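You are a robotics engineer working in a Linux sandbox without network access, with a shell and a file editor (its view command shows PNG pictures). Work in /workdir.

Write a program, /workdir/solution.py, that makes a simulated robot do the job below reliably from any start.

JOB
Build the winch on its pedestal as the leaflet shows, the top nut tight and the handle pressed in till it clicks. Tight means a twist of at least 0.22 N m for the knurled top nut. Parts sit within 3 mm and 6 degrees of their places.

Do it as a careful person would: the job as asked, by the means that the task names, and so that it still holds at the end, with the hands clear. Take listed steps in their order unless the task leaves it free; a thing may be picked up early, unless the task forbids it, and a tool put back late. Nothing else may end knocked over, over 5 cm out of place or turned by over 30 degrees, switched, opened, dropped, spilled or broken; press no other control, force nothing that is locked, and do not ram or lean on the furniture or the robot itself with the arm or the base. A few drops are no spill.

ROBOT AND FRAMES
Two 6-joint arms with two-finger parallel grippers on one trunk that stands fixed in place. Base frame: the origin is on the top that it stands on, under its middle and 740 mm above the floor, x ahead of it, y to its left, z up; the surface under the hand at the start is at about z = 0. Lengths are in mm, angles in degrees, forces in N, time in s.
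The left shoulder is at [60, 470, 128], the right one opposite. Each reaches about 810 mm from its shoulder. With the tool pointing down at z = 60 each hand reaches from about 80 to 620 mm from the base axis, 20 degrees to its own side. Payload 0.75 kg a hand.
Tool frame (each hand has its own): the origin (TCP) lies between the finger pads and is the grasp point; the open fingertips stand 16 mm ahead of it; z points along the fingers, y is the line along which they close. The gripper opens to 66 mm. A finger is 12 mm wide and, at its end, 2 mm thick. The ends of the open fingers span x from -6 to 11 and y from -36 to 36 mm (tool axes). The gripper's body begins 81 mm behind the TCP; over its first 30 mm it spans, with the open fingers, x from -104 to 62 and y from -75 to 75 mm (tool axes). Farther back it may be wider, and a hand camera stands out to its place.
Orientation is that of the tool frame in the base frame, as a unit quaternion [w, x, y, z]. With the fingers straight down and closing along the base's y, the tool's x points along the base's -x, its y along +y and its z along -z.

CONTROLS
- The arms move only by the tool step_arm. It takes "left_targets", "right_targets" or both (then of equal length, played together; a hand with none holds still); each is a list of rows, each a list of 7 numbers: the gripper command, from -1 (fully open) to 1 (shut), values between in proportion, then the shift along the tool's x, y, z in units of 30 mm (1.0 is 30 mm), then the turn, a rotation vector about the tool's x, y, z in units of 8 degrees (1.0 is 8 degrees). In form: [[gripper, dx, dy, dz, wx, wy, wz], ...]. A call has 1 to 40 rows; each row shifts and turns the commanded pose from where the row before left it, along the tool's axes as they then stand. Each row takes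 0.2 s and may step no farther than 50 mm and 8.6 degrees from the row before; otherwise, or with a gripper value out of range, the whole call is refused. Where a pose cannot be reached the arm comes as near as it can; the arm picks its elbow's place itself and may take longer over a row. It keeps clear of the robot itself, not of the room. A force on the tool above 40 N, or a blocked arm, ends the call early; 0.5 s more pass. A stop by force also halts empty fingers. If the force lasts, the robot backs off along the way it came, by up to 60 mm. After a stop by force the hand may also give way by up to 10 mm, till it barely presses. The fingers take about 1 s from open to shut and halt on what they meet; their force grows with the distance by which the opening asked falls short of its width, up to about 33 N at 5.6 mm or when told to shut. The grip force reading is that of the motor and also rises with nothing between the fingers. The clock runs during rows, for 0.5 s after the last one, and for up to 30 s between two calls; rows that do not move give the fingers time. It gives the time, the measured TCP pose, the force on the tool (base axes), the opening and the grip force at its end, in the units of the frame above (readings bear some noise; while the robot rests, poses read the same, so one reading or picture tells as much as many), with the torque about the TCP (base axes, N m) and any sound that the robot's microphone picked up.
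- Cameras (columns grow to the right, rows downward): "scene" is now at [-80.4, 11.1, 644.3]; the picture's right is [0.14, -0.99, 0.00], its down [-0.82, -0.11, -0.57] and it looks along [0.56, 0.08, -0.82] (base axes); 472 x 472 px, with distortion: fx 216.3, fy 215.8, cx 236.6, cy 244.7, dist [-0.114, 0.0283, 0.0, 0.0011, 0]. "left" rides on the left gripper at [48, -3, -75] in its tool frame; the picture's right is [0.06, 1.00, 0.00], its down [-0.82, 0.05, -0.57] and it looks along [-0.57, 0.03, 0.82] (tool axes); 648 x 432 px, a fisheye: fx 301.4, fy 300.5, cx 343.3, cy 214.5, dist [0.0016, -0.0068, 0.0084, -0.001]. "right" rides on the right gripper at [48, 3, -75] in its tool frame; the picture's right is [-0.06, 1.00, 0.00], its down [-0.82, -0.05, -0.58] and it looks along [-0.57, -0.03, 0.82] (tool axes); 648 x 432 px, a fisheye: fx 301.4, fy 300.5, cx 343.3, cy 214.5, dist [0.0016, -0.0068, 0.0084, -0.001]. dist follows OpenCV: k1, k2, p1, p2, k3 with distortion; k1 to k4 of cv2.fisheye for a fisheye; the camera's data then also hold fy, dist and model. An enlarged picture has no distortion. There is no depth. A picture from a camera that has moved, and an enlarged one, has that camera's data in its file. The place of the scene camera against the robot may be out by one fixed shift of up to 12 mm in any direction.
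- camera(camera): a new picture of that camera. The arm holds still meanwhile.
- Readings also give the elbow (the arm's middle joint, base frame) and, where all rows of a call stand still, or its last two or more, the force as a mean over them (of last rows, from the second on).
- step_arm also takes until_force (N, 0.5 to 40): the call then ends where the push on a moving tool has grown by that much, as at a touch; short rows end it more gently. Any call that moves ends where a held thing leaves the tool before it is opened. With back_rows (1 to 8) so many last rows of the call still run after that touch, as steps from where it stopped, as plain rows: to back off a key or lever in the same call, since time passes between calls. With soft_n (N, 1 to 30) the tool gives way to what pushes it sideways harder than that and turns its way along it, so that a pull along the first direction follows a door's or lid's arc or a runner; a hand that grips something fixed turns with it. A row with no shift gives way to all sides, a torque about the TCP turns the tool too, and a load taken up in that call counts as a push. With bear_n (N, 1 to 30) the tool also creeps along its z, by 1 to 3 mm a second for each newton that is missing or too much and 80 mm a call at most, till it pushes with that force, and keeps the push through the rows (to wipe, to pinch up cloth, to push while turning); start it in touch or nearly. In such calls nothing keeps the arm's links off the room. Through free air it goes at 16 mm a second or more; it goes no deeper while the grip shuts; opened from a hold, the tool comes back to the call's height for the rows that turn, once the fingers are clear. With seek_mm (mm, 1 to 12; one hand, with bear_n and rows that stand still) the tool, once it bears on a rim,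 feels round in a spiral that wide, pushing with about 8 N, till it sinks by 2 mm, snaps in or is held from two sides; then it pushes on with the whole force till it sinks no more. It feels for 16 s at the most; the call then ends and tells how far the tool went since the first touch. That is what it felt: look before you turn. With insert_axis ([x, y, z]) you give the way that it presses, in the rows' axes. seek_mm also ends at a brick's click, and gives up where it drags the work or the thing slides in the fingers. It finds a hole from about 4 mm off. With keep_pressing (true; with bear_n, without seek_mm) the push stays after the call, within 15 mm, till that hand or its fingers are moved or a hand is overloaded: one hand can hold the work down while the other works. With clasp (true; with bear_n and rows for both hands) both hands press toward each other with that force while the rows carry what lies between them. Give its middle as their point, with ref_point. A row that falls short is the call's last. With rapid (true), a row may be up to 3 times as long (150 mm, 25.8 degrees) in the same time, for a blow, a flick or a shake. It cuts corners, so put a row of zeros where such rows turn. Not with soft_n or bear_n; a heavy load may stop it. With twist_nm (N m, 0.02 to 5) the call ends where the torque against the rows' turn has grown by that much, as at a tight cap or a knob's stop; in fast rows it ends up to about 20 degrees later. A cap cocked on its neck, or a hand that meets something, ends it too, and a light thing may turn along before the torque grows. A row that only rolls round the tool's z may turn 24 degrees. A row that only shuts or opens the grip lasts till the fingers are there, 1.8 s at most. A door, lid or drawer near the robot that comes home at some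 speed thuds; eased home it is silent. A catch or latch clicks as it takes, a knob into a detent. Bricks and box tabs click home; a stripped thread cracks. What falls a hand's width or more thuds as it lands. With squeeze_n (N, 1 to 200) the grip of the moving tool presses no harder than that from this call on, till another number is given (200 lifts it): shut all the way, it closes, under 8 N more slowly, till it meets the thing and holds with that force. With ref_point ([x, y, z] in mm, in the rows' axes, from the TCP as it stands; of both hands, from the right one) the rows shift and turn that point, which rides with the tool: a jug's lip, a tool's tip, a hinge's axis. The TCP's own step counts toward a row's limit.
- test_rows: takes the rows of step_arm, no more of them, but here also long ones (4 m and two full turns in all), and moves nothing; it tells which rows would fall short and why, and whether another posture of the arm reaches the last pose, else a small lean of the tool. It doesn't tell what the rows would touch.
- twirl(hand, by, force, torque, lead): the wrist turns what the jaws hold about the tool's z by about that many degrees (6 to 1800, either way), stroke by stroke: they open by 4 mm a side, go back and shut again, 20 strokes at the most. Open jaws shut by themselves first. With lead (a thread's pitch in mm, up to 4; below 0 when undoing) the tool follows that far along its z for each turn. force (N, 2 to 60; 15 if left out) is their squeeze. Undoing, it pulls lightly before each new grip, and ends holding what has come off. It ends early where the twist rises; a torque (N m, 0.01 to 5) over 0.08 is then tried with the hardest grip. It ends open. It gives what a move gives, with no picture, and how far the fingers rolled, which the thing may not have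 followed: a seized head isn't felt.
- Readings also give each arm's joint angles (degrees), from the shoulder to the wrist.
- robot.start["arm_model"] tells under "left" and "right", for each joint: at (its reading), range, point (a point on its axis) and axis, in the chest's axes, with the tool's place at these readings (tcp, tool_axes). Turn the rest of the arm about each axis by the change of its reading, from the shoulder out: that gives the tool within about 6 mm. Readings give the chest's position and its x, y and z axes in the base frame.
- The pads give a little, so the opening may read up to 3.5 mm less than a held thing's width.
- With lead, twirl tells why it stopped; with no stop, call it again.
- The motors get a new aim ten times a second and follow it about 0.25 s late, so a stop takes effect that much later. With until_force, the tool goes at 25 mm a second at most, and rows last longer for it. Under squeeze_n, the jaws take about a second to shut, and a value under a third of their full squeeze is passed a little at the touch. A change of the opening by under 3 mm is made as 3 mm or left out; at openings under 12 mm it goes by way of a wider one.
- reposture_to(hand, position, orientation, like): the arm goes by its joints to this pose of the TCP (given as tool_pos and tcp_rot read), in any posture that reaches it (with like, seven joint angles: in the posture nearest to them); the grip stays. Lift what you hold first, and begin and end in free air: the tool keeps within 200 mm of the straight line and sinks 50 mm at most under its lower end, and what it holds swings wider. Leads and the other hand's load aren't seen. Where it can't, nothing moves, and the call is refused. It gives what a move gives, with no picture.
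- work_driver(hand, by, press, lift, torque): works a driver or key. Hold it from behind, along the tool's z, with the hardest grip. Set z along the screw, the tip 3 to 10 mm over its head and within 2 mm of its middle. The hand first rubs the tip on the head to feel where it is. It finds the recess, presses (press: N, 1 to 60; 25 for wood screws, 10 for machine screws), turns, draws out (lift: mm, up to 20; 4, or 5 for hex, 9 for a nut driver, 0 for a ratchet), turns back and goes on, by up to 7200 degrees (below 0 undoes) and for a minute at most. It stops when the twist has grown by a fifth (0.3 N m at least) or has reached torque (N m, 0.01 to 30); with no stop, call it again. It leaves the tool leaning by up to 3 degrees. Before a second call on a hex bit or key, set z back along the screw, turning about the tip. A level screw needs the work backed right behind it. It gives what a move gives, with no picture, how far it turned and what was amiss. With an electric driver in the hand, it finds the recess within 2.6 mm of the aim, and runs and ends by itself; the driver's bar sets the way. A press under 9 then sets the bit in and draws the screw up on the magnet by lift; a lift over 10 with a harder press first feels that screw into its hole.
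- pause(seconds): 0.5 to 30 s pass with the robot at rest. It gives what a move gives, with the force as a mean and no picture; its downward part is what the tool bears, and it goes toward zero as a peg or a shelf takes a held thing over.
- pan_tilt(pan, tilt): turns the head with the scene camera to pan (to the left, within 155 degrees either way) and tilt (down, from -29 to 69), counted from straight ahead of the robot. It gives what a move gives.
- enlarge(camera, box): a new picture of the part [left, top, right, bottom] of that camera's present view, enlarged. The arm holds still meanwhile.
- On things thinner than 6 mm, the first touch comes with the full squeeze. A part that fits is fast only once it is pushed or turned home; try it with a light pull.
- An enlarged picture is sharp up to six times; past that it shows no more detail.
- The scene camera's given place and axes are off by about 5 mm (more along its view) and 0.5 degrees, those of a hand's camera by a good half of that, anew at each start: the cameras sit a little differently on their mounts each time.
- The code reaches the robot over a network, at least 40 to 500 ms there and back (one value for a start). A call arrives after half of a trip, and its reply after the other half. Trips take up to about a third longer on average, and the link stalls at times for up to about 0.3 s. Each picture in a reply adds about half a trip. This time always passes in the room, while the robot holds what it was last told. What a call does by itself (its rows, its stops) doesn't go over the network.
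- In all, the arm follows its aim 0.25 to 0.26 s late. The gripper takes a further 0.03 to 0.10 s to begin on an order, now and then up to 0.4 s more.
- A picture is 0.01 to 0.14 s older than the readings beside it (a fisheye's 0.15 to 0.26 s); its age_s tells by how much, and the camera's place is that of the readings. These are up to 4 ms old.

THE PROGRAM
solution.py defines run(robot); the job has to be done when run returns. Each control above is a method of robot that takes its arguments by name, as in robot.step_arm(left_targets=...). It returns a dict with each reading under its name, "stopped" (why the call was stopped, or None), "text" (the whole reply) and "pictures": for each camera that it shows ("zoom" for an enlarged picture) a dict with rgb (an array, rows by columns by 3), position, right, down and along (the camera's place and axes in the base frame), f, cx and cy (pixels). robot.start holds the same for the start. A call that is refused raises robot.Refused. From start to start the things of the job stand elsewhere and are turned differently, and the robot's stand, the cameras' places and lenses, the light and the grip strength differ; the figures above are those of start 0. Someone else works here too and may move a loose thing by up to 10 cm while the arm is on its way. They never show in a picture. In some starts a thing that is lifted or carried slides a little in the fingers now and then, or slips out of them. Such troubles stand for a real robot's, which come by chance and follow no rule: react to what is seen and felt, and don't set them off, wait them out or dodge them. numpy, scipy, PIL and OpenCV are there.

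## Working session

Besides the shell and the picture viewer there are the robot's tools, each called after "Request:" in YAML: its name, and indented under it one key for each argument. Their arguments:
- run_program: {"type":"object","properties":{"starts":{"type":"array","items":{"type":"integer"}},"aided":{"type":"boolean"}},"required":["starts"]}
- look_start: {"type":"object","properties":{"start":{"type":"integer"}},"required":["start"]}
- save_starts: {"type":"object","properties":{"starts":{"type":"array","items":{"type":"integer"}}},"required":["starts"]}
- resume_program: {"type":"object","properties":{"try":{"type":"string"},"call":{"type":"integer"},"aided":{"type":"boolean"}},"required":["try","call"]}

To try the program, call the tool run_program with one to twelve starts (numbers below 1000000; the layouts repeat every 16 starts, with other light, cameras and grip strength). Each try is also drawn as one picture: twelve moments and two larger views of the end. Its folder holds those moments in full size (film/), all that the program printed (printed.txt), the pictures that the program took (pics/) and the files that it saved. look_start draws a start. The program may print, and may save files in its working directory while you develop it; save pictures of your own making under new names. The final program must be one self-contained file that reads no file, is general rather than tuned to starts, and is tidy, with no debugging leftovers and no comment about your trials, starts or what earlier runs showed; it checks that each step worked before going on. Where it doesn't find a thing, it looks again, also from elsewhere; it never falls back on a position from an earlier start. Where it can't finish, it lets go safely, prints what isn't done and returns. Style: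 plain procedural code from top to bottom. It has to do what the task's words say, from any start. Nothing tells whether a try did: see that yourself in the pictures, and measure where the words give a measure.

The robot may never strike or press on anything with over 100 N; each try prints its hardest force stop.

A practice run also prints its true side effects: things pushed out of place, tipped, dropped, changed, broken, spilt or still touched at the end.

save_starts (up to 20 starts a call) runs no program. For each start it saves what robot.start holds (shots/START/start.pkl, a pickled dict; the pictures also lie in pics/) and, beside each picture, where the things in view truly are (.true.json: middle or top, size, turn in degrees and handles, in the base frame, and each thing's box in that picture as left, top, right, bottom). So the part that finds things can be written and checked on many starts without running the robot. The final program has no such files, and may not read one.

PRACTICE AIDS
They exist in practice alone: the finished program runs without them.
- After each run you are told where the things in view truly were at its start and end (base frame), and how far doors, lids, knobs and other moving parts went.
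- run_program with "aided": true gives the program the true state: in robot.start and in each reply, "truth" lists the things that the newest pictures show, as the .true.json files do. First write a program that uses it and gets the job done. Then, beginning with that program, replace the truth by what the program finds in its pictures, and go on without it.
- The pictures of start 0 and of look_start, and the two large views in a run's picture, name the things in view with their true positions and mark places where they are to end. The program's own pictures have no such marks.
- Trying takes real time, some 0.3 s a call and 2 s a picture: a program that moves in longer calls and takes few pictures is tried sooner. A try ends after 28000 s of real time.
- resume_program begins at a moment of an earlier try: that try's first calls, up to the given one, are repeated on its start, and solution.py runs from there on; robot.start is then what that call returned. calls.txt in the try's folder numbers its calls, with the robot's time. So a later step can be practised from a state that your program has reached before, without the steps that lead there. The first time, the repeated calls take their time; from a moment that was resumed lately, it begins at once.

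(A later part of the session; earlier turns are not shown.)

```bash
cd /workdir; (OMP_NUM_THREADS=1 timeout 560 python dev/dry.py 0 0 7 11 > /tmp/dry_a.txt 2>&1 &) ; cat src/30_paths.py src/40_vision.py
```

```text
# ---------------------------------------------------------------- keeping clear
# An obstacle is an upright rounded block: x, y, turn, half length, half width, rounding, top.

def block(x, y, radius, top, turn=0, length=0, width=0):
    return [x, y, turn, length, width, radius, top]


def hand_balls(width):
    """Balls (x, y, z, radius) that stand for a gripper with its fingers this far apart."""
    balls = []
    for z in (16, 10, 3, -5, -14, -24, -34, -45):
        k = (16 - z) / 61
        for x in np.linspace(-2.5 - 23.5 * k, 8.5 + 20.5 * k, 3 + int(4 * k)):
            balls += [(x, s * (width / 2 + t), z, 0) for s in (-1, 1) for t in (0, 2.5 + 21.5 * k)]
    balls += [(x, s * (width / 2 + t), -58, 0) for x in (-19, 0, 19) for s in (-1, 1) for t in (0, 12, 24)]
    balls += [(x, y, z, 0) for x, z in ((19, -70), (0, -70), (-19, -70), (30, -94), (-30, -94))
              for y in np.linspace(-75, 75, 13)]
    balls += [(x, y, z, 0) for x, z in ((-87, -90), (-95, -93), (-104, -113), (-68, -130), (-70, -97), (-50, -100))
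              for y in (-22, -7, 7, 22)]
    balls += [(x, y, z, 0) for x, z in ((54, -70), (63, -83), (50, -93), (41, -80)) for y in (-11, 0, 11)]
    balls += [(0, y, -115, 33) for y in (-15, 15)] + [(0, 0, z, 36) for z in (-145, -175, -200, -225)]
    return np.array(balls, float)


def distances(balls, obstacles):
    """How far each ball is from the nearest obstacle."""
    o = np.array(obstacles, float).reshape(-1, 7)
    flat = balls.reshape(-1, 4)
    near = flat[:, 2] - flat[:, 3]
    for x, y, turn, length, width, radius, top in o:
        size = np.hypot(length, width) + radius + 80
        k = np.flatnonzero((abs(flat[:, 0] - x) < size) & (abs(flat[:, 1] - y) < size) & (flat[:, 2] < top + 80))
        local = abs((flat[k, :2] - (x, y)) @ about(2, turn)[:2, :2])
        side = norm(np.maximum(local - (length, width), 0), axis=1) - radius
        above = flat[k, 2] - top
        apart = np.where((side > 0) & (above > 0), np.hypot(side, above), np.maximum(side, above))
        near[k] = np.minimum(near[k], apart - flat[k, 3])
    return near.reshape(balls.shape[:-1])


def arm_balls(h, q, width, load=None):
    """The balls of a hand, of what it holds and of its forearm, at a stack of joint readings."""
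    own = hand_balls(width) if load is None else np.vstack([hand_balls(width), load])
    elbow, wrist, _ = chain(h, q + ARM[h]['errors'][:6])
    forearm = np.stack([elbow[:, :3, 3] * k + wrist[:, :3, 3] * (1 - k) for k in np.linspace(0.15, 1, 6)], 1)
    centres = np.concatenate([carry(hand_pose(h, q), own[:, :3]), forearm + ARM[h]['errors'][6:9]], 1)
    radii = np.broadcast_to(np.r_[own[:, 3], [42] * 6], centres.shape[:2])
    return np.dstack([centres, radii])


def present_balls(h):
    return arm_balls(h, ARM[h]['q'][None], ARM[h]['width'], ARM[h]['load'])[0]


def clearance(h, q, width, obstacles, load=None, tips=0, theirs=None):
    """The least distance of an arm from the obstacles, the top and the other arm, for a stack of joint readings.
    The fingers' ends count as so much (tips) farther off; theirs are the other arm's balls, if not its present ones."""
    q = np.atleast_2d(q)
    clear = np.full(len(q), -99.0)
    ok = joint_room(q) > -10
    if ok.any():
        balls = arm_balls(h, q[ok], width, load)
        apart = distances(balls, obstacles)
        own = hand_balls(width)
        apart[:, :len(own)] += tips * np.clip((own[:, 2] + 20) / 30, 0, 1)
        clear[ok] = apart.min(1)
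    theirs = present_balls(OTHER[h]) if theirs is None else theirs
    if ok.any() and len(theirs):
        theirs = np.vstack([theirs[theirs[:, 3] > 0], theirs[::3]])
        mine = np.concatenate([balls[:, ::3], balls[:, -12:]], 1)
        between = cdist(mine[..., :3].reshape(-1, 3), theirs[:, :3]) - theirs[:, 3] - mine[..., 3].reshape(-1, 1)
        clear[ok] = np.minimum(clear[ok], between.reshape(len(mine), -1).min(1) - 20)
    return clear


def risen(h, q, height):
    """A way straight up by this height, drawn in toward the shoulder where the arm's reach ends."""
    start = hand_pose(h, q)
    inward = SHOULDER[h][:2] - start[:2, 3]
    way, drawn = [], 0
    for up in np.arange(20, height + 10, 20):
        pulls = drawn + np.arange(0, 45, 4.0)
        x, y = np.outer(inward / norm(inward), pulls)
        options = joints_for(h, shift(x, y, up) @ start)
        good = (joint_room(options) > min(1, joint_room(q) - 1)) & (abs(options - q).max(1) < 90)
        if not good.any():
            break
        q, drawn = options[good.argmax()], pulls[good.argmax()]
        way.append(q)
    return way


def escape(h, q, obstacles):
    """A way from the joint readings q out into free air, each step toward the most room."""
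    arm = ARM[h]
    way, clear = [q], clearance(h, q, arm['width'], obstacles, arm['load'])[0]
    while clear < FREE_AIR + 4 and len(way) < 20:
        options = joints_for(h, shift(*ESCAPE_STEPS.T) @ hand_pose(h, way[-1]))
        good = (joint_room(options) > min(1, joint_room(q) - 1)) & (abs(options - way[-1]).max(1) < 25)
        clears = np.where(good, clearance(h, options, arm['width'], obstacles, arm['load']), -99)
        best = (clears + 0.25 * ESCAPE_STEPS[:, 2]).argmax()
        if clears[best] < clear - 0.5:
            break
        way.append(options[best])
        clear = clears[best]
    return way


def through(knots):
    return [q for a, b in zip(knots, knots[1:]) for q in np.linspace(a, b, 3 + int(abs(b - a).max() / 2.5))[1:]]


def detour(h, ends, clear_of, wanted):
    """The shortest way between two postures that keeps a wanted clearance, by way of a posture round about each:
    for choice one straight above it. None if there is none."""
    random, knots, costs = np.random.default_rng(0), [], []
    for q in ends:
        above = np.array([q] + risen(h, q, 320)[1::2])
        around = above[random.integers(len(above), size=70)]
        around = around + random.normal(size=(70, 6)) * np.linspace(3, 35, 70)[:, None]
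        options = np.vstack([above, np.clip(around, JOINT_RANGE[0] + 5, JOINT_RANGE[1] - 5)])
        good = (clear_of(options) >= wanted) & (joint_room(options) > min(1, joint_room(q) - 1))
        knots.append(options[good])
        costs.append((norm(options - q, axis=1) + 50 * (np.arange(len(options)) >= len(above)))[good])
    cost = costs[0][:, None] + cdist(*knots) + costs[1]
    for attempt in range(120 if cost.size else 0):
        i, j = np.unravel_index(cost.argmin(), cost.shape)
        if np.isinf(cost[i, j]):
            break
        stops = [ends[0], knots[0][i], knots[1][j], ends[1]]
        for leg, blocked in ((0, np.s_[i]), (2, np.s_[:, j]), (1, np.s_[i, j])):
            if clear_of(through(stops[leg:leg + 2])).min() < wanted:
                cost[blocked] = np.inf
                break
        else:
            return through(stops)
    return None


def route(h, goal, obstacles):
    """A clear way to the joint readings goal: straight, or else out into free air, round about and in again."""
    arm = ARM[h]

    def clear_of(way):
        return clearance(h, np.array(way), arm['width'], obstacles, arm['load'])
    way = through([arm['q'], goal])
    hands = hand_pose(h, np.array(way))[:, :3, 3]
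    wanted = [clear_of(q) - 2 + 0.25 * norm(hands - hand_pose(h, q)[:3, 3], axis=1) for q in (arm['q'], goal)]
    if (clear_of(way) > np.minimum(FREE_AIR, np.min(wanted, 0))).all():
        return way
    out, back = escape(h, arm['q'], obstacles), escape(h, goal, obstacles)
    for wanted in (FREE_AIR, 14):
        way = detour(h, (out[-1], back[-1]), clear_of, min(wanted, clear_of([out[-1], back[-1]]).min() - 2))
        if way:
            return out[1:] + way + back[-2::-1]
    raise Trouble('no clear way for the %s arm' % h)


def travel(h, goal):
    """Takes an arm through free air to the joint readings goal."""
    arm = ARM[h]
    if arm['adrift']:
        reposture(h, arm['aim'])
    stopped = follow(h, route(h, goal, all_obstacles()), 0.7 if arm['load'] is not None else 1.0, 3)
    if stopped:
        raise Trouble('the %s arm was stopped on its way: %s' % (h, stopped))


def park(h):
    if abs(ARM[h]['q'] - PARK_POSTURE).max() > 5:
        travel(h, PARK_POSTURE)


# ---------------------------------------------------------------- cameras

def given_pose(picture):
    m = shift(*picture['position'])
    u, _, v = np.linalg.svd(np.array([picture['right'], picture['down'], picture['along']], float).T)
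    m[:3, :3] = u @ v
    return m


def project(picture, points):
    """The pixels of points given in the camera's own frame."""
    x, y, z = points[..., 0], points[..., 1], points[..., 2]
    k = picture.get('dist')
    if picture.get('model') == 'fisheye':
        r = np.hypot(x, y) + 1e-9
        angle = np.arctan2(r, z)
        scale = angle * np.polyval([k[3], k[2], k[1], k[0], 1], angle ** 2) / r
        u, v = x * scale, y * scale
    else:
        u, v = x / np.maximum(z, 1e-3), y / np.maximum(z, 1e-3)
        if k is not None:
            r2 = np.minimum(u * u + v * v, 4)
            scale = np.polyval([k[4], k[1], k[0], 1], r2)
            u, v = (u * scale + 2 * k[2] * u * v + k[3] * (r2 + 2 * u * u),
                    v * scale + 2 * k[3] * u * v + k[2] * (r2 + 2 * v * v))
    return np.stack([picture['f'] * u + picture['cx'], picture.get('fy', picture['f']) * v + picture['cy']], -1)


def pixels(picture, points):
    """The pixels of points of the room."""
    return project(picture, carry(inv(picture['pose']), points))


def snap(camera, points=None, margin=10):
    """A new picture; with points (in the camera's own frame), an enlarged one that takes them in."""
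    if points is None:
        reply = JOB['robot'].camera(camera=camera)
    else:
        whole = JOB['lens'][camera]
        size = np.array(whole['rgb'].shape[1::-1])
        spots = np.clip(project(whole, np.asarray(points, float)), 0, size)
        half = np.clip(np.ptp(spots, axis=0).max() / 2 + margin, 40, size.min() / 2)
        middle = np.clip((spots.min(0) + spots.max(0)) / 2, half, size - half)
        reply = JOB['robot'].enlarge(camera=camera, box=[int(v) for v in np.r_[middle - half, middle + half]])
    picture = dict(next(iter(reply['pictures'].values())), camera=camera)
    if camera in ARM:
        picture.update(q=ARM[camera]['q'], width=ARM[camera]['width'], pose=camera_pose(camera, ARM[camera]['q']))
    else:
        picture['pose'] = given_pose(picture)
    note_picture(picture, reply)  #D
    return picture


def sample(image, spots):
    spots = spots.astype(np.float32)
    return cv2.remap(image, spots[..., 0], spots[..., 1], cv2.INTER_LINEAR, borderMode=cv2.BORDER_REPLICATE)


def tones(picture):
    """Log brightness and two colour differences, in which an edge is as strong in shade as in light."""
    if 'tones' not in picture:
        level = np.log(cv2.GaussianBlur(picture['rgb'].astype(np.float32), (0, 0), 1.0) + 4) / 2
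        red, green, blue = np.moveaxis(level, 2, 0)
        picture['tones'] = np.dstack([level.mean(2), 1.5 * (red - green), green - blue])
    return picture['tones']


def grain(picture):
    """How strong an edge the picture's grain alone may make at each pixel."""
    if 'grain' not in picture:
        rough = np.uint8(np.minimum(4000 * norm(cv2.Laplacian(tones(picture), -1), axis=2), 255))
        picture['grain'] = np.float32(cv2.medianBlur(rough, 31) * 1.15 / 4000)
    return picture['grain']


# ---------------------------------------------------------------- fitting a thing's edges to pictures
# Edges are rows of a point and the direction of the edge there, in the thing's own frame.

def circle(radius, z, centre=(0, 0), count=40):
    a = (np.arange(count) + 0.5) * 2 * np.pi / count
    return np.c_[centre[0] + radius * np.cos(a), centre[1] + radius * np.sin(a), np.full(count, z),
                 -np.sin(a), np.cos(a), np.zeros(count)]


def segment(a, b, count=8):
    a, b = np.array(a, float), np.array(b, float)
    return np.c_[a + (np.arange(count)[:, None] + 0.5) / count * (b - a), np.tile((b - a) / norm(b - a), (count, 1))]


def polygon(corners, z, spacing=1.5):
    corners = np.c_[corners, np.full(len(corners), z)]
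    return np.vstack([segment(a, b, 1 + int(norm(b - a) / spacing)) for a, b in zip(corners, np.roll(corners, -1, 0))])


def flanks(low, high, eye, count=10):
    """The two outlines, seen from the eye, of an upright cylinder or cone between two circles (radius, height)."""
    (r0, z0), (r1, z1) = low, high
    at_eye = r0 + (r1 - r0) * (eye[2] - z0) / (z1 - z0)
    spread = np.degrees(np.arccos(np.clip(at_eye / (norm(eye[:2]) + 1e-9), -1, 1)))
    ways = [about(2, heading(eye) + s * spread)[:2, 0] for s in (-1, 1)]
    return np.vstack([segment([*r0 * way, z0], [*r1 * way, z1], count) for way in ways])


def behind(points, eye, radius, low, high, centre=(0, 0)):
    """Which points an upright cylinder hides from the eye."""
    ray, start = eye - points[:, :3], points[:, :2] - centre
    a, b = (ray[:, :2] ** 2).sum(1) + 1e-9, (start * ray[:, :2]).sum(1)
    square = b * b - a * ((start ** 2).sum(1) - radius ** 2)
    root = np.sqrt(np.maximum(square, 0))
    levels = np.sort((np.array([low, high]) - points[:, 2:3]) / (ray[:, 2:] + 1e-9), axis=1)
    enter = np.maximum(np.maximum((-b - root) / a, levels[:, 0]), 0)
    return (square > 0) & (np.minimum(np.minimum((root - b) / a, levels[:, 1]), 1) > enter)


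def edge_pixels(picture, seen, edges):
    """Where edges lie in a picture, and their normals; seen is the thing's pose in the camera's frame."""
    spots = project(picture, carry(seen, edges[:, :3]))
    along = project(picture, carry(seen, edges[:, :3] + 0.1 * edges[:, 3:6])) - spots
    along /= norm(along, axis=1, keepdims=True) + 1e-12
    return spots, along[:, ::-1] * [-1, 1]


def uncovered(picture, spots, border=4):
    """Which pixels lie in the picture and are not behind the camera's own fingers."""
    height, width = picture['rgb'].shape[:2]
    inside = ((spots > border) & (spots < (width - border - 1, height - border - 1))).all(-1)
    if 'fingers' not in picture:
        picture['fingers'] = finger_mask(picture)
    return inside & (picture['fingers'][np.clip(spots[..., 1], 0, height - 1).astype(int),
                                        np.clip(spots[..., 0], 0, width - 1).astype(int)] == 0)


def nearest_edges(picture, spots, normals, reach):
    """How far along each normal the likeliest edge of the picture lies, and its strength."""
    steps = np.arange(-reach - 2, reach + 3.0)
    across = spots[:, None] + steps[:, None] * normals[:, None]
    strip = sum(sample(tones(picture), across + k * normals[:, None, ::-1] * [-1, 1]) for k in (-2, 0, 2)) / 3
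    slope = norm(strip[:, 2:] - strip[:, :-2], axis=2) / 2
    peaks = (slope[:, 1:-1] >= slope[:, 2:]) & (slope[:, 1:-1] > slope[:, :-2])
    score = peaks * np.sqrt(slope[:, 1:-1]) * np.exp(-(steps[2:-2] / reach) ** 2)
    rows, best = np.arange(len(spots)), score.argmax(1) + 1
    before, top, after = slope[rows, best - 1], slope[rows, best], slope[rows, best + 1]
    offset = steps[best + 1] + np.clip(0.5 * (before - after) / (before - 2 * top + after - 1e-12), -0.5, 0.5)
    return offset, top * (score.max(1) > 0)


def fit_edges(pictures, edges_from, seen_in, x, spread, reaches=(10, 6, 4, 3), prior=None):
    """Fits the numbers x so that a thing's edges lie on those of the pictures. seen_in(x, picture) is the thing's
    pose in the camera's frame, edges_from(eye, picture) its visible edges, spread how far x may be from the prior.
    Returns x, the share of the visible edges that were met, their number, and what the pictures tell about x."""
    x = np.array(x, float)
    prior = x.copy() if prior is None else prior
    stiffness = np.diag(1 / np.asarray(spread, float) ** 2)
    for reach in reaches:
        misses, effects, firm, count = [np.zeros(0)], [np.zeros((0, len(x)))], [np.zeros(0, bool)], 0
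        for picture in pictures:
            seen = seen_in(x, picture)
            edges = edges_from(inv(seen)[:3, 3], picture)
            spots, normals = edge_pixels(picture, seen, edges)
            keep = uncovered(picture, spots)
            if not keep.any():
                continue
            edges, spots, normals = edges[keep], spots[keep], normals[keep]
            offset, strength = nearest_edges(picture, spots, normals, reach)
            points = edges[:, :3]
            effect = slopes(lambda y: (project(picture, carry(seen_in(y, picture), points)) * normals).sum(1), x)[1]
            misses.append(-offset[strength > FAINTEST_EDGE])
            effects.append(effect[strength > FAINTEST_EDGE])
            firm.append((strength > sample(grain(picture), spots[None])[0])[strength > FAINTEST_EDGE])
            count += len(edges)
        miss, effect, change = np.concatenate(misses), np.vstack(effects), np.zeros(len(x))
        for scale in np.linspace(reach / 2, reach / 5, 8):
            weight = 1 / (1 + ((miss + effect @ change) / scale) ** 2) ** 2
            told = effect.T @ (effect * weight[:, None])
            change = -np.linalg.solve(told + stiffness, effect.T @ (weight * miss) + stiffness @ (x - prior))
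        x += change
    met = (abs(miss + effect @ change) < 1.2) & np.concatenate(firm)
    return x, met.sum() / max(count, 1), count, told


def ridges_of(picture, shrink):
    """How much each pixel of a shrunken picture stands out as an edge, for eight directions."""
    if shrink not in picture:
        small = cv2.resize(tones(picture), None, fx=1 / shrink, fy=1 / shrink, interpolation=cv2.INTER_AREA)
        small = cv2.GaussianBlur(small, (0, 0), 1.0)
        free = uncovered(picture, (np.dstack(np.meshgrid(*map(np.arange, small.shape[1::-1]))) + 0.5) * shrink)
        gx, gy = cv2.Sobel(small, -1, 1, 0) / 8, cv2.Sobel(small, -1, 0, 1) / 8
        picture[shrink] = []
        for a in np.arange(8) * np.pi / 8:
            ridge = norm(gx * np.float32(np.cos(a)) + gy * np.float32(np.sin(a)), axis=2)
            ridge /= ridge + 0.02
            picture[shrink].append(np.pad((ridge - cv2.GaussianBlur(ridge, (0, 0), 6)) * free, 70))
    return picture[shrink]


def match_map(picture, seen, edges, reach):
    """How well a thing's edges, at this pose in the camera's frame, match a picture when they are slid by up to reach
    pixels: a square map of the slides, and how many pixels its cells are wide."""
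    shrink = round(max(1.0, reach / 30), 1)
    ridges, r = ridges_of(picture, shrink), int(reach / shrink) + 1
    spots, normals = edge_pixels(picture, seen, edges)
    match = np.zeros((2 * r + 1, 2 * r + 1), np.float32)
    corners = np.round((spots + 0.5) / shrink - 0.5).astype(int) + 70 - r
    for (u, v), k in zip(corners, np.round(heading(normals) / 22.5).astype(int) % 8):
        if 0 <= u < ridges[k].shape[1] - 2 * r and 0 <= v < ridges[k].shape[0] - 2 * r:
            match += ridges[k][v:v + 2 * r + 1, u:u + 2 * r + 1]
    return match / max(len(edges), 1), shrink


def match_poses(picture, seen, edges, cell):
    """How well a thing's edges match a picture, blurred to cells of so many pixels, at some poses near the first."""
    shrink = round(max(1.0, cell), 1)
    spots = (project(picture, carry(seen, edges[:, :3])) + 0.5) / shrink + 69.5
    ways = np.round(heading(edge_pixels(picture, seen[0], edges)[1]) / 22.5).astype(int) % 8
    ridges = ridges_of(picture, shrink)
    return sum(sample(ridges[k], spots[:, ways == k]).sum(1) for k in set(ways)) / max(len(edges), 1)


def slide_to_match(picture, guesses, edges, reach):
    """Of some guesses at a thing's pose in the camera's frame, the one that matches the picture best when it is
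    slid by up to reach pixels. Returns its index and the slide."""
    maps, shrinks = zip(*[match_map(picture, seen, edges, reach) for seen in guesses])
    index, v, u = np.unravel_index(np.argmax(maps), np.shape(maps))
    return index, (np.array([u, v]) - len(maps[0]) // 2) * shrinks[0]
```

```bash
cd /workdir; cat src/50_calibrate.py src/55_pedestal.py src/60_parts.py
```

```text
# ---------------------------------------------------------------- learning where the hands truly are

def finger_mask(picture):
    """The pixels that the camera's own fingers may cover."""
    mask = np.zeros(picture['rgb'].shape[:2], np.uint8)
    if picture['camera'] in ARM:
        arm = ARM[picture['camera']]
        for side in (-1, 1):
            corners = [(x, side * (picture['width'] / 2 + y), z) for x, y, z in
                       ((-1.9, 0, 16), (8.1, 0, 16), (8.1, 1.5, 16), (-24, 6, -45), (22, 6, -45), (22, 26, -45),
                        (-24, 26, -45), (19, 4, -66), (19, 26, -66))]
            points = np.array([np.linspace(a, b, 8) for a, b in itertools.combinations(corners, 2)]).reshape(-1, 3)
            spots = np.clip(project(picture, carry(inv(arm['eye']), points)), -5000, 5000)
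            cv2.fillConvexPoly(mask, cv2.convexHull(spots.astype(np.int32)), 1)
        size = 3 + 2 * int(picture['f'] * arm['eye_doubt'] / 100)
        mask = cv2.dilate(mask, np.ones((size, size), np.uint8))
    return mask


def pedestal_edges(eye, picture=None):
    plate = np.array([(79.6, 84.6, 19.2), (-79.6, 84.6, 19.2), (-79.6, -84.6, 19.2), (79.6, -84.6, 19.2)])
    edges = [segment(a, b, 20) for a, b in zip(plate, np.roll(plate, -1, 0))
             if (eye - (a + b) / 2)[:2] @ (a + b)[:2] < 0]
    edges += [circle(3.45, 20.5, (x, y), 14) for x in (-67, 67) for y in (-72, 72)]
    edges += [circle(3.45, 25, 52 * about(2, a)[:2, 0], 14) for a in (0, -40, 140, 180)]
    edges += [circle(61.9, 24.4, count=50), flanks((15, 85), (15, 165), eye, 14), flanks((18, 28), (18, 47), eye, 3)]
    edges += [circle(radius, 37.6, boss, 13) for boss in BOSSES for radius in (9, 5.14)]
    if eye[2] > POST_TOP + 30:
        edges += [circle(13.73, POST_TOP, count=20), circle(9.65, POST_TOP, count=20), circle(8.39, 181.5, count=20)]
    edges = np.vstack(edges)
    return edges[~behind(edges, eye, 14.4, 20, 175) & ~behind(edges, eye, 17.5, 20, 49)]


def viewing_poses(h, target, ranges, elevations, rolls=24, azimuths=18):
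    """Reachable and clear joint readings from which a hand's camera looks at a point."""
    d, e, a, r = combined(ranges, elevations, np.arange(azimuths) * 360 / azimuths, np.arange(rolls) * 360 / rolls)
    cameras = shift(*target) @ about(2, a) @ about(1, -90 - e) @ about(2, r) @ shift(0, 0, -d) @ about(0, -8)
    q = joints_for(h, cameras @ inv(ARM[h]['eye']))
    q = q[joint_room(q) > 6]
    q = q[np.linspace(0, len(q) - 1, min(len(q), 400)).astype(int)]
    return q[clearance(h, q, 66, all_obstacles(), ARM[h]['load']) > 30]


def error_effects(h, q):
    """How each of an arm's errors would move the pedestal in its camera's frame, at the joint readings q."""
    def seen(errors):
        return inv(camera_pose(h, q, errors)) @ JOB['pedestal']
    now = ARM[h]['errors']
    return slopes(lambda errors: gap(seen(now), seen(errors), (0, 0, 50)), now)[1]


def sight_pedestal(h):
    """Finds the pedestal in a new picture and improves the arm's model by it."""
    arm = ARM[h]
    seen = inv(camera_pose(h, arm['q'])) @ JOB['pedestal']
    edges = pedestal_edges(inv(seen)[:3, 3])
    effect = error_effects(h, arm['q'])
    doubt = np.sqrt(np.diag(effect @ inv(arm['knowledge']) @ effect.T))
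    angle = (2.2 * norm(doubt[:2]) + 3) / norm(seen[:3, 3])
    picture = snap(h, carry(seen, edges[:, :3]), 8 + 300 * angle)
    seen = inv(picture['pose']) @ JOB['pedestal']
    middle = carry(seen, edges[:, :3].mean(0))
    rolls = np.linspace(-1, 1, 1 + 2 * int(doubt[5] + 0.5)) * 2 * doubt[5] * (doubt[5] >= 0.5)
    guesses = [pose(np.r_[0, 0, 0, middle / norm(middle) * roll]) @ seen for roll in rolls]
    index, slide = slide_to_match(picture, guesses, edges, min(angle * picture['f'], 150))
    axis = np.cross(middle, middle + np.r_[slide * middle[2] / picture['f'], 0]) / (middle @ middle)
    seen = pose(np.r_[0, 0, 0, np.degrees(axis)]) @ guesses[index]
    x, share, count, told = fit_edges([picture], pedestal_edges, lambda x, _: nudged(seen, x, (0, 0, 50)), np.zeros(6),
                                      [15] * 3 + [3] * 3, (12, 8, 5, 4, 3))
    note('sight', h, doubt, slide, x, share, count)  #D
    note_fit(picture, nudged(seen, x, (0, 0, 50)), pedestal_edges)  #D
    if share < 0.5 or count < 150:
        return False
    spread = 9 * inv(told + 1e-3 * np.eye(6)) + np.diag([0.15, 0.15, 0.3, 0.1, 0.1, 0.1]) ** 2
    arm['sightings'].append((picture['q'], nudged(seen, x, (0, 0, 50)), np.linalg.cholesky(inv(spread)).T))
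    fit_arm(h)
    return True


def fit_arm(h):
    """The errors of an arm's readings that best explain all its sightings of the pedestal."""
    arm = ARM[h]
    q, seen, weight = (np.array(v) for v in zip(*arm['sightings']))

    def misses(errors):
        expected = inv(camera_pose(h, q, errors)) @ JOB['pedestal']
        turned = Rotation.from_matrix((expected @ inv(seen))[:, :3, :3]).as_rotvec(degrees=True)
        off = np.c_[carry(expected, (0, 0, 50)) - carry(seen, (0, 0, 50)), turned]
        return np.r_[np.einsum('nij,nj->ni', weight, off).ravel(), errors / ERROR_SPREAD]
    result = least_squares(misses, arm['errors'], loss='soft_l1', f_scale=2.0)
    arm['errors'], arm['knowledge'] = result.x, result.jac.T @ result.jac + 0.2 * np.diag(ERROR_SPREAD ** -2.0)
    note('arm', h, result.x, np.sqrt(np.mean(result.fun ** 2)))  #D


def calibrate(h):
    """The joint readings are degrees off. Pictures of the pedestal from the most telling postures show by how much."""
    arm = ARM[h]
    centre = carry(JOB['pedestal'], (0, 0, 60))
    options = viewing_poses(h, centre, (240, 310, 400), (35, 50, 65, 80), 12, 12)
    effects = np.array([error_effects(h, q) for q in options]) / np.array([0.3, 0.3, 0.7, 0.25, 0.25, 0.15])[:, None]
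    worth = np.zeros(len(options))
    for attempt in range(20):
        if len(arm['sightings']) >= 11:
            return
        gain = np.linalg.slogdet(np.eye(6) + effects @ inv(arm['knowledge']) @ effects.transpose(0, 2, 1))[1]
        best = (gain * (1 - abs(options - arm['q']).max(1) / 700) + worth).argmax()
        worth[best] = -1e3
        with contextlib.suppress(Trouble):
            travel(h, options[best])
            sight_pedestal(h)
    if len(arm['sightings']) < 7:
        raise Trouble('the %s camera does not see the pedestal well' % h)


def finger_edges(eye, picture):
    half = picture['width'] / 2
    return np.vstack([segment((a[0], s * (half + a[1]), a[2]), (b[0], s * (half + b[1]), b[2]), count)[1:last]
                      for s in (-1, 1) for a, b, count, last in (((8.1, -0.1, 16), (-1.9, -0.1, 15.9), 14, 13),
                                                                 ((-1.9, -0.1, 15.9), (-18.35, 4.5, -30), 30, 20),
                                                                 ((8.1, 1.5, 16), (15.75, 16, -20), 24, 14))])


def sight_fingers(h):
    """The hand's pose in its camera's frame, from pictures of the fingers at three openings, and how well that fits."""
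    seen, pictures = inv(ARM[h]['mount']), []
    for width in (14, 40, 66):
        set_fingers(h, width)
        picture = snap(h, carry(seen, [(0, width / 2 + 12, 20), (0, -width / 2 - 12, 20), (10, 0, -10)]), 20)
        pictures.append(dict(picture, fingers=np.zeros(picture['rgb'].shape[:2], np.uint8)))
    picture, guesses = pictures[1], shift(*np.outer(seen[:3, 3], np.linspace(-0.15, 0.15, 31))) @ seen
    index, slide = slide_to_match(picture, guesses, finger_edges(None, picture), 0.12 * picture['f'])
    seen = shift(*slide * guesses[index, 2, 3] / picture['f'], 0) @ guesses[index]
    x, share, _, _ = fit_edges(pictures, finger_edges, lambda x, _: nudged(seen, x), np.zeros(6), [4] * 3 + [0.15] * 3,
                               (20, 14, 9, 6, 4, 3))
    note('fingers', h, six_of(ARM[h]['mount'] @ nudged(seen, x)), share)  #D
    for picture in pictures: note_fit(picture, nudged(seen, x), finger_edges)  #D
    return nudged(seen, x), share


def find_fingers(h):
    """Finds the camera's seat on the hand, against other backgrounds if need be."""
    sightings = [sight_fingers(h)]
    while sightings[-1][1] < 0.7 and len(sightings) < 5:
        options = viewing_poses(h, JOB['pedestal'][:3, 3], (380,), (70,))
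        travel(h, options[len(sightings) * len(options) // 5])
        sightings.append(sight_fingers(h))
    seen, share = max(sightings, key=lambda sighting: sighting[1])
    if share < 0.5:
        raise Trouble('the %s camera does not see its fingers well' % h)
    ARM[h].update(eye=inv(seen), eye_doubt=0.8)


def wake_up(robot):
    JOB.clear()
    JOB.update(robot=robot, lens=robot.start['pictures'], fixtures=[], furniture={}, unknown=[], feared=[], tried=[],
               absent=[], margin=MARGINS[0], clicked=False, done=0,
               mishaps=(Trouble, robot.Refused, ValueError, IndexError, cv2.error),
               things=[dict(kind=step['kind'], state='lost', pose=np.eye(4), step=None) for step in STEPS])
    for h in HANDS:
        ARM[h] = dict(errors=np.zeros(15), knowledge=np.diag(ERROR_SPREAD ** -2.0), sightings=[], grip=-1.0,
                      thing=None, load=None, weight=0, bias=np.zeros(6), adrift=True, eye_doubt=7)
    take_readings(robot.start)
    for h, arm in ARM.items():
        arm['mount'] = arm['eye'] = inv(arm['tool']) @ given_pose(JOB['lens'][h])
        arm['aim'] = arm['q'] + droop(h, arm['q'])[0]


# ---------------------------------------------------------------- finding the pedestal

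def top_view(picture, image, xs, ys, z):
    """An image of a picture as seen straight from above on the level z, with rows along x and columns along y."""
    points = np.dstack(np.broadcast_arrays(xs[:, None], ys[None], z))
    return sample(image, pixels(picture, points.reshape(-1, 3)).reshape(len(xs), len(ys), 2))


def find_pedestal():
    """Looks for an orange patch on the mat that has the pedestal's edges."""
    xs, ys = np.arange(0, 800, 5.0), np.arange(-600, 600, 5.0)
    for pan, tilt in HEAD_POSES:
        JOB['robot'].pan_tilt(pan=pan, tilt=tilt)
        whole = JOB['lens']['scene'] = snap('scene')
        orange = np.float32(top_view(whole, tones(whole), xs, ys, 20)[..., 1] > 0.15)
        patch = 2 * cv2.blur(orange, (29, 29)) - 3 * cv2.blur(orange, (57, 57))
        for attempt in range(3):
            i, j = np.unravel_index(patch.argmax(), patch.shape)
            patch[max(i - 20, 0):i + 20, max(j - 20, 0):j + 20] = -9
            guess = inv(whole['pose']) @ shift(xs[i], ys[j], 0)
            picture = snap('scene', carry(guess, np.vstack([circle(135, 20), circle(40, POST_TOP)])[:, :3]), 0)
            guess = inv(picture['pose']) @ shift(xs[i], ys[j], 0)
            guesses = guess @ about(2, np.arange(-90, 90, 2.5))
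            edges = pedestal_edges(inv(guess)[:3, 3])
            index, slide = slide_to_match(picture, guesses, edges, 35 * picture['f'] / guess[2, 3])
            seen = shift(*slide * guess[2, 3] / picture['f'], 0) @ guesses[index]
            x, share = fit_edges([picture], pedestal_edges, lambda x, _: nudged(seen, x), np.zeros(6),
                                 [10] * 3 + [1] * 3, (10, 7, 5, 4, 3))[:2]
            note_fit(picture, nudged(seen, x), pedestal_edges, '%.2f' % share)  #D
            found = picture['pose'] @ nudged(seen, x)
            note('pedestal', xs[i], ys[j], slide, six_of(found), share)  #D
            if share > 0.5 and lean_of(found) < 4 and abs(found[2, 3]) < 35:
                JOB['pedestal'] = shift(*found[:2, 3], 0) @ about(2, wrap(2 * heading(found[:, 0])) / 2)
                JOB['base'] = dict(kind='pedestal', pose=JOB['pedestal'], state='built')
                JOB['fixtures'] = pedestal_blocks()
                return
    raise Trouble('the pedestal is not to be seen')


# ---------------------------------------------------------------- the parts' shapes

def height_of(kind):
    return max(z for _, z in KINDS[kind]['section'])


def radius_of(kind):
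    return max(r for r, _ in KINDS[kind]['section'])


def middle_of(kind):
    return np.array([0, 0, height_of(kind) / 2])


def size_of(kind):
    return np.hypot(radius_of(kind), height_of(kind) / 2)


def grip_point(kind):
    return np.array((BALANCE, 0, 21 + 0.08 * BALANCE) if kind == 'handle' else (0, 0, height_of(kind)), float)


def like_turns(kind, step=15):
    """The turns after which a part looks the same."""
    return np.arange(0, 360, KINDS[kind].get('alike') or step)


def toppled(kind, at):
    return kind != 'handle' and lean_of(at) > 45


def inverted(kind, at):
    return kind in ('deep jaw', 'flat jaw', 'feeder') and lean_of(at) > 120


def upturned(kind):
    return shift(0, 0, height_of(kind)) @ about(0, 180)


def squared(kind, at):
    """A part's pose, turned about its middle till its axis is upright or level, whichever is nearer."""
    hinge = about(2, heading(at[:, 2]))[:3, 1]
    return nudged(at, np.r_[0, 0, 0, hinge * (90 * round(lean_of(at) / 90) - lean_of(at))], middle_of(kind))


def both_sides(half):
    return np.array(half + [(x, -y) for x, y in half[::-1]], float)


def carry_edges(m, edges):
    return np.c_[carry(m, edges[:, :3]), edges[:, 3:6] @ m[:3, :3].T]


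def hidden_by(kind, points, eye):
    """Which points the body of a part hides from the eye, all in the part's frame."""
    shape = KINDS[kind]
    if 'body' not in shape:
        body = np.zeros((2000, 700), np.uint8)
        cut = shape['section'] + [(0, 0)] * (shape['section'][0][0] == 0)
        cut += [(cut[-1][0] - 3, 0), (cut[-1][0] - 8, cut[0][1] - 4)] * (kind == 'drum')
        cv2.fillPoly(body, [np.round(np.array(cut) * 10 + (0, 10)).astype(np.int32)], 1)
        shape['body'] = cv2.erode(body, np.ones((3, 3), np.uint8))
    ray = eye - points[:, :3]
    nearby = np.geomspace(0.4, 130, 30) / norm(ray, axis=1, keepdims=True)
    crossing = (np.linspace(0.5, height_of(kind) - 0.5, 12) - points[:, 2:3]) / (ray[:, 2:] + 1e-9)
    steps = points[:, None, :3] + np.clip(np.hstack([nearby, crossing]), nearby[:, :1], 1)[..., None] * ray[:, None]
    return shape['body'][np.clip(steps[..., 2] * 10 + 10.5, 0, 1999).astype(int),
                         np.clip(norm(steps[..., :2], axis=2) * 10 + 0.5, 0, 699).astype(int)].any(1)


def pocket_edges(pockets, z):
    return [carry_edges(shift(x, y, z) @ about(2, turn), polygon(both_sides(rim), 0))
            for x, y, turn in pockets for rim in POCKET_RIMS]


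def part_edges(kind, eye):
    """The edges of a part that can be seen from the eye, in the part's frame."""
    section = KINDS[kind]['section']
    if kind == 'pawl' and eye[2] < 0.5 * norm(eye[:2]):
        corners = both_sides(PAWL_SIDE)
        ends = np.roll(corners, -1, 0)
        facing = (ends - corners) @ (eye[1], -eye[0]) > 0.3 * norm(eye) * norm(ends - corners, axis=1)
        return np.vstack([segment((*a, 1), (*a, 13), 14) for a in corners[facing | np.roll(facing, 1)]]
                         + [segment((*a, z), (*b, z), int(1.3 * norm(b - a)))
                            for a, b in zip(corners[facing], ends[facing]) for z in (0.2, 13.8)])
    if kind == 'pawl':
        return np.vstack([polygon(both_sides(PAWL_TOP), 14, 0.7), polygon(both_sides(PAWL_SIDE), 13.3, 2.5)])
    if kind == 'gear':
        tooth = np.array([(12.7, -1.8, 0), (16, -0.72, 0), (16, 0.72, 0), (12.7, 1.8, 0)])
        outline = carry(about(2, np.arange(16) * 22.5), tooth).reshape(-1, 3)[:, :2]
        return np.vstack([polygon(outline, 12, 2), circle(4.25, 12)])
    edges = [circle(r, z, count=int(max(40, 1.5 * r)) if z > 1 or eye[2] < 90 else 20) for r, z in section if r > 0]
    edges += [flanks(low, high, eye, int(2 + (high[1] - low[1]) / 3)) for high, low in zip(section, section[1:])
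              if high[1] - low[1] > 8 + 0.5 * abs(high[0] - low[0])]
    if kind == 'knob':
        edges = edges[:2] + edges[4:]
    if kind == 'pedestal':
        edges += pocket_edges(BASE_POCKETS, POCKET_TOP)
        edges += [circle(r, BOSS_TOP, boss, 30) for boss in BOSSES for r in (9, 5.14)]
        edges += [circle(3.45, 25, 52 * about(2, a)[:2, 0], 20) for a in (0, -40, 140, 180)]
    if kind == 'drum':
        edges += pocket_edges(DRUM_POCKETS, 99)
    if kind == 'feeder':
        x, z = (48.4, 4.7) if eye[2] > 0 else (50.3, 0.4)
        edges += [segment((24, s * 8.2, z), (48, s * 5.75, z), 20) for s in (-1, 1)]
        edges += [segment((x, -5, z), (x, 5, z)), segment((56.5, -5, 7.7), (56.5, 5, 7.7))]
    if kind == 'handle':
        edges.append(carry_edges(shift(KNOB, 0, 0), part_edges('knob', eye - (KNOB, 0, 0))))
        bar = np.vstack([segment(*[(x, side * half, levels[k]) for x, half, *levels in BAR], 40)
                         for side in (-1, 1) for k in (0, 1)])
        facing = (eye - bar[:, :3] - np.outer(eye[0] - bar[:, 0], (0, 0, 0.08)))[:, 1:] * np.repeat(
            [(-1, -1), (-1, 1), (1, -1), (1, 1)], 40, axis=0)
        edges.append(bar[(facing > 0).any(1) & ~hidden_by('knob', bar[:, :3] - (KNOB, 0, 0), eye - (KNOB, 0, 0))])
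    edges = np.vstack(edges)
    return edges[~hidden_by(kind, edges, eye)]


def visible_edges(thing, at, eye):
    """Those edges of a thing at this pose that no other part hides; the eye is in the thing's frame."""
    edges = part_edges(thing['kind'], eye)
    for other in [JOB['base']] + JOB['things']:
        if other is not thing and other['state'] != 'lost':
            place = inv(pose_of(other)) @ at
            if len(edges) and norm(place[:2, 3]) < 200:
                edges = edges[~hidden_by(other['kind'], carry(place, edges[:, :3]), carry(place, eye))]
    return edges


def pose_of(thing):
    return hand_pose(thing['hand']) @ ARM[thing['hand']]['holds'] if thing['state'] == 'held' else thing['pose']


def part_blocks(kind, at):
    """A part as obstacles."""
    x, y, z = at[:3, 3]
    turn = heading(at[:, 0])
    if kind == 'handle':
        balls = part_balls(kind)
        return [block(x, y, r, z + r) for (x, y, z), r in zip(carry(at, balls[:, :3]), balls[:, 3])]
    if lean_of(at) > 8:
        frame = about(2, heading(at[:, 2]))
        points = carry(inv(frame) @ at, part_balls(kind)[:, :3])
        low, high = points.min(0), points.max(0)
        half = (high - low)[:2] / 2
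        rounding = half.min() * abs(at[2, 2])
        return [block(*carry(frame, (low + high) / 2)[:2], rounding, high[2], heading(at[:, 2]), *half - rounding)]
    if kind == 'pawl':
        return [block(x, y, 4, z + 14, turn, 4.5)]
    section = KINDS[kind]['section']
    blocks = [block(x, y, r, z + top) for r, top in section
              if not any(r1 >= r and top1 >= top and (r1, top1) != (r, top) for r1, top1 in section)]
    if kind == 'drum':
        blocks += [block(*carry(at, (px, py, 0))[:2], 6.7, z + 99, turn, 4.5) for px, py, _ in DRUM_POCKETS]
    if kind == 'feeder':
        blocks.append(block(*carry(at, (38, 0, 0))[:2], 7, z + 9, turn, 13))
    return blocks


def part_balls(kind):
    """Balls that stand for a part in the hand."""
    if kind == 'handle':
        bar = [(x, 0, 21 + 0.08 * x, 10) for x in range(20, KNOB, 12)]
        return np.array([(0, 0, 8, 8), (0, 0, 17, 15)] + bar + [(KNOB, 0, z, 15) for z in range(47, 110, 12)], float)
    if kind == 'pawl':
        return np.array([(x, y, z, 0) for x, y in both_sides(PAWL_SIDE) for z in (0, 14)], float)
    balls = [(*point[:3], 0) for r, z in KINDS[kind]['section'] for point in circle(r, z, count=4 + int(r / 2))]
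    balls += [(0, 0, z, 8) for z in range(8, height_of(kind) - 20, 12)]
    return np.array(balls + [(x, 0, 4, 5) for x in (30, 42, 53)] * (kind == 'feeder'), float)


def furniture_blocks(kinds):
    return [[*carry(at, (*b[:2], 0))[:2], heading(at[:, 0]), *b[3:]] for kind, at in JOB['furniture'].items()
            for b in FURNITURE[kind] if kind in kinds]


def known_blocks(without=None):
    parts = [b for thing in JOB['things'] if thing is not without and thing['state'] in ('loose', 'built')
             for b in part_blocks(thing['kind'], thing['pose'])]
    bases = [block(*SHOULDER[h][:2] + ARM[h]['errors'][6:8], 112, 200) for h in HANDS]
    mast = np.array(MAST, float)
    mast[:, :2] += np.mean([ARM[h]['errors'][6:8] for h in HANDS], 0)
    return JOB['fixtures'] + furniture_blocks(FURNITURE) + parts + bases + mast.tolist()


def all_obstacles(without=None):
    return known_blocks(without) + JOB['unknown'] + JOB['feared']


def pedestal_blocks():
    at = JOB['pedestal']
    x, y, turn = *at[:2, 3], heading(at[:, 0])
    return ([block(x, y, 3, 20, turn, 77, 82), block(x, y, 62, 25), block(x, y, 18, 50), block(x, y, 15, POST_TOP)]
            + [block(*carry(at, (*boss, 0))[:2], 9, 37.6) for boss in BOSSES]
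            + [block(*carry(at, (px, py, 0))[:2], 6.7, 37.5, turn + pt, 4.5) for px, py, pt in BASE_POCKETS])


# ---------------------------------------------------------------- measuring a part

def picture_of(h, thing, margin=12):
    """An enlarged picture of a thing where it is thought to be."""
    r, top = radius_of(thing['kind']) + margin, height_of(thing['kind'])
    outline = np.vstack([circle(r, z, count=12) for z in (top + margin / 2, -margin / 2)])
    if thing['kind'] == 'handle':
        outline = np.vstack([outline] + [circle(r, z, (KNOB, 0), 6) for z in (30, 125)])
    if thing['kind'] == 'feeder':
        outline = np.vstack([outline, circle(margin, 5, (55, 0), 6)])
    return snap(h, carry(inv(camera_pose(h, ARM[h]['q'])) @ pose_of(thing), outline[:, :3]), 0)


def measure(pictures, thing, spread, search=0, variants=np.eye(4)[None], pivot=None, within=999):
    """A thing's pose from pictures, and the share of its edges that were met. spread is how far it may be from where
    it is thought to be, along the room's axes and about its own; search (mm) and variants of its pose widen the first
    look. Only edges within so far of its axis count."""
    pivot = grip_point(thing['kind']) if pivot is None else pivot
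    spread = np.array(spread, float)
    start = guess = pose_of(thing)

    def changed(x):
        return shift(*x[:3]) @ start @ shift(*pivot) @ pose(np.r_[0, 0, 0, x[3:]]) @ shift(*-np.array(pivot))

    def edges_from(eye, picture=None):
        edges = visible_edges(thing, start, eye)
        return edges[norm(edges[:, :2], axis=1) < within]
    guesses, slides, effects = guess @ variants, [], []
    for picture in pictures if search else ():
        view = inv(picture['pose'])
        edges = edges_from(carry(inv(guess), picture['pose'][:3, 3]))
        shown = edges[uncovered(picture, pixels(picture, carry(guess, edges[:, :3])))]
        if len(shown) < 20:
            return guess, 0
        middle = shown[:, :3].mean(0)
        index, slide = slide_to_match(picture, view @ guesses, shown if len(variants) == 1 else edges,
                                      search * picture['f'] / carry(view @ guess, middle)[2])
        start, guesses = guesses[index], guesses[index:index + 1]
        slides.append(slide)
        effects.append(slopes(lambda x: pixels(picture, carry(changed(x * spread), middle)), np.zeros(6))[1])
    if search:
        effect = np.vstack(effects)
        start = changed(spread * np.linalg.solve(effect.T @ effect + np.eye(6), effect.T @ np.concatenate(slides)))
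    x, share, count, _ = fit_edges(pictures, edges_from, lambda x, p: inv(p['pose']) @ changed(x), np.zeros(6),
                                   spread / 4, (9, 6, 4, 3, 3))
    for p in pictures: note_fit(p, inv(p['pose']) @ changed(x), edges_from, '%s %.2f' % (thing['kind'], share))  #D
    note('measure', thing['kind'], gap(guess, changed(x), pivot), share, count, sys._getframe(1).f_code.co_name)  #D
    return changed(x), share * (count >= 20)


def surest(fits):
    """Of some poses, each with how well it matches, the one that matches best."""
    return max(fits, key=lambda fit: fit[1])


def refined(pictures, thing, search):
    """The pose of a resting part that may be so far from where it is thought to be, and the share of its edges met."""
    alike = KINDS[thing['kind']].get('alike', 0)
    swing = min(alike / 2, 180 if search > 5 else 12)
    spread = [search, search, 3, 0.01, 0.01, 8 if alike else 0.01]
    variants = about(2, np.linspace(-swing, swing, 1 + 2 * int(swing / 3)))
    if thing['kind'] == 'handle' and thing['state'] == 'built':
        variants, spread = about(2, np.arange(-25, 25.1, 0.7)), [3, 3, 3, 2, 2, 2]
    elif thing['kind'] == 'handle' or lean_of(thing['pose']) > 3:
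        variants, spread = about(2, [0]), [search, search, search if thing['kind'] == 'handle' else 2, 4, 4, 4]
    best = measure(pictures, thing, spread, search, variants)
    random, middle = np.random.default_rng(0), shift(KNOB / 2, 0, 30)
    for size in np.linspace(1, 0.2, 24) if thing['kind'] == 'handle' and search > 6 else ():
        guess = best[0] @ middle @ pose(size * random.normal(0, (4, 4, 4, 12, 3, 3))) @ inv(middle)
        best = surest([best, measure(pictures, thing, spread, 5, inv(thing['pose']) @ guess[None])])
    return best
```

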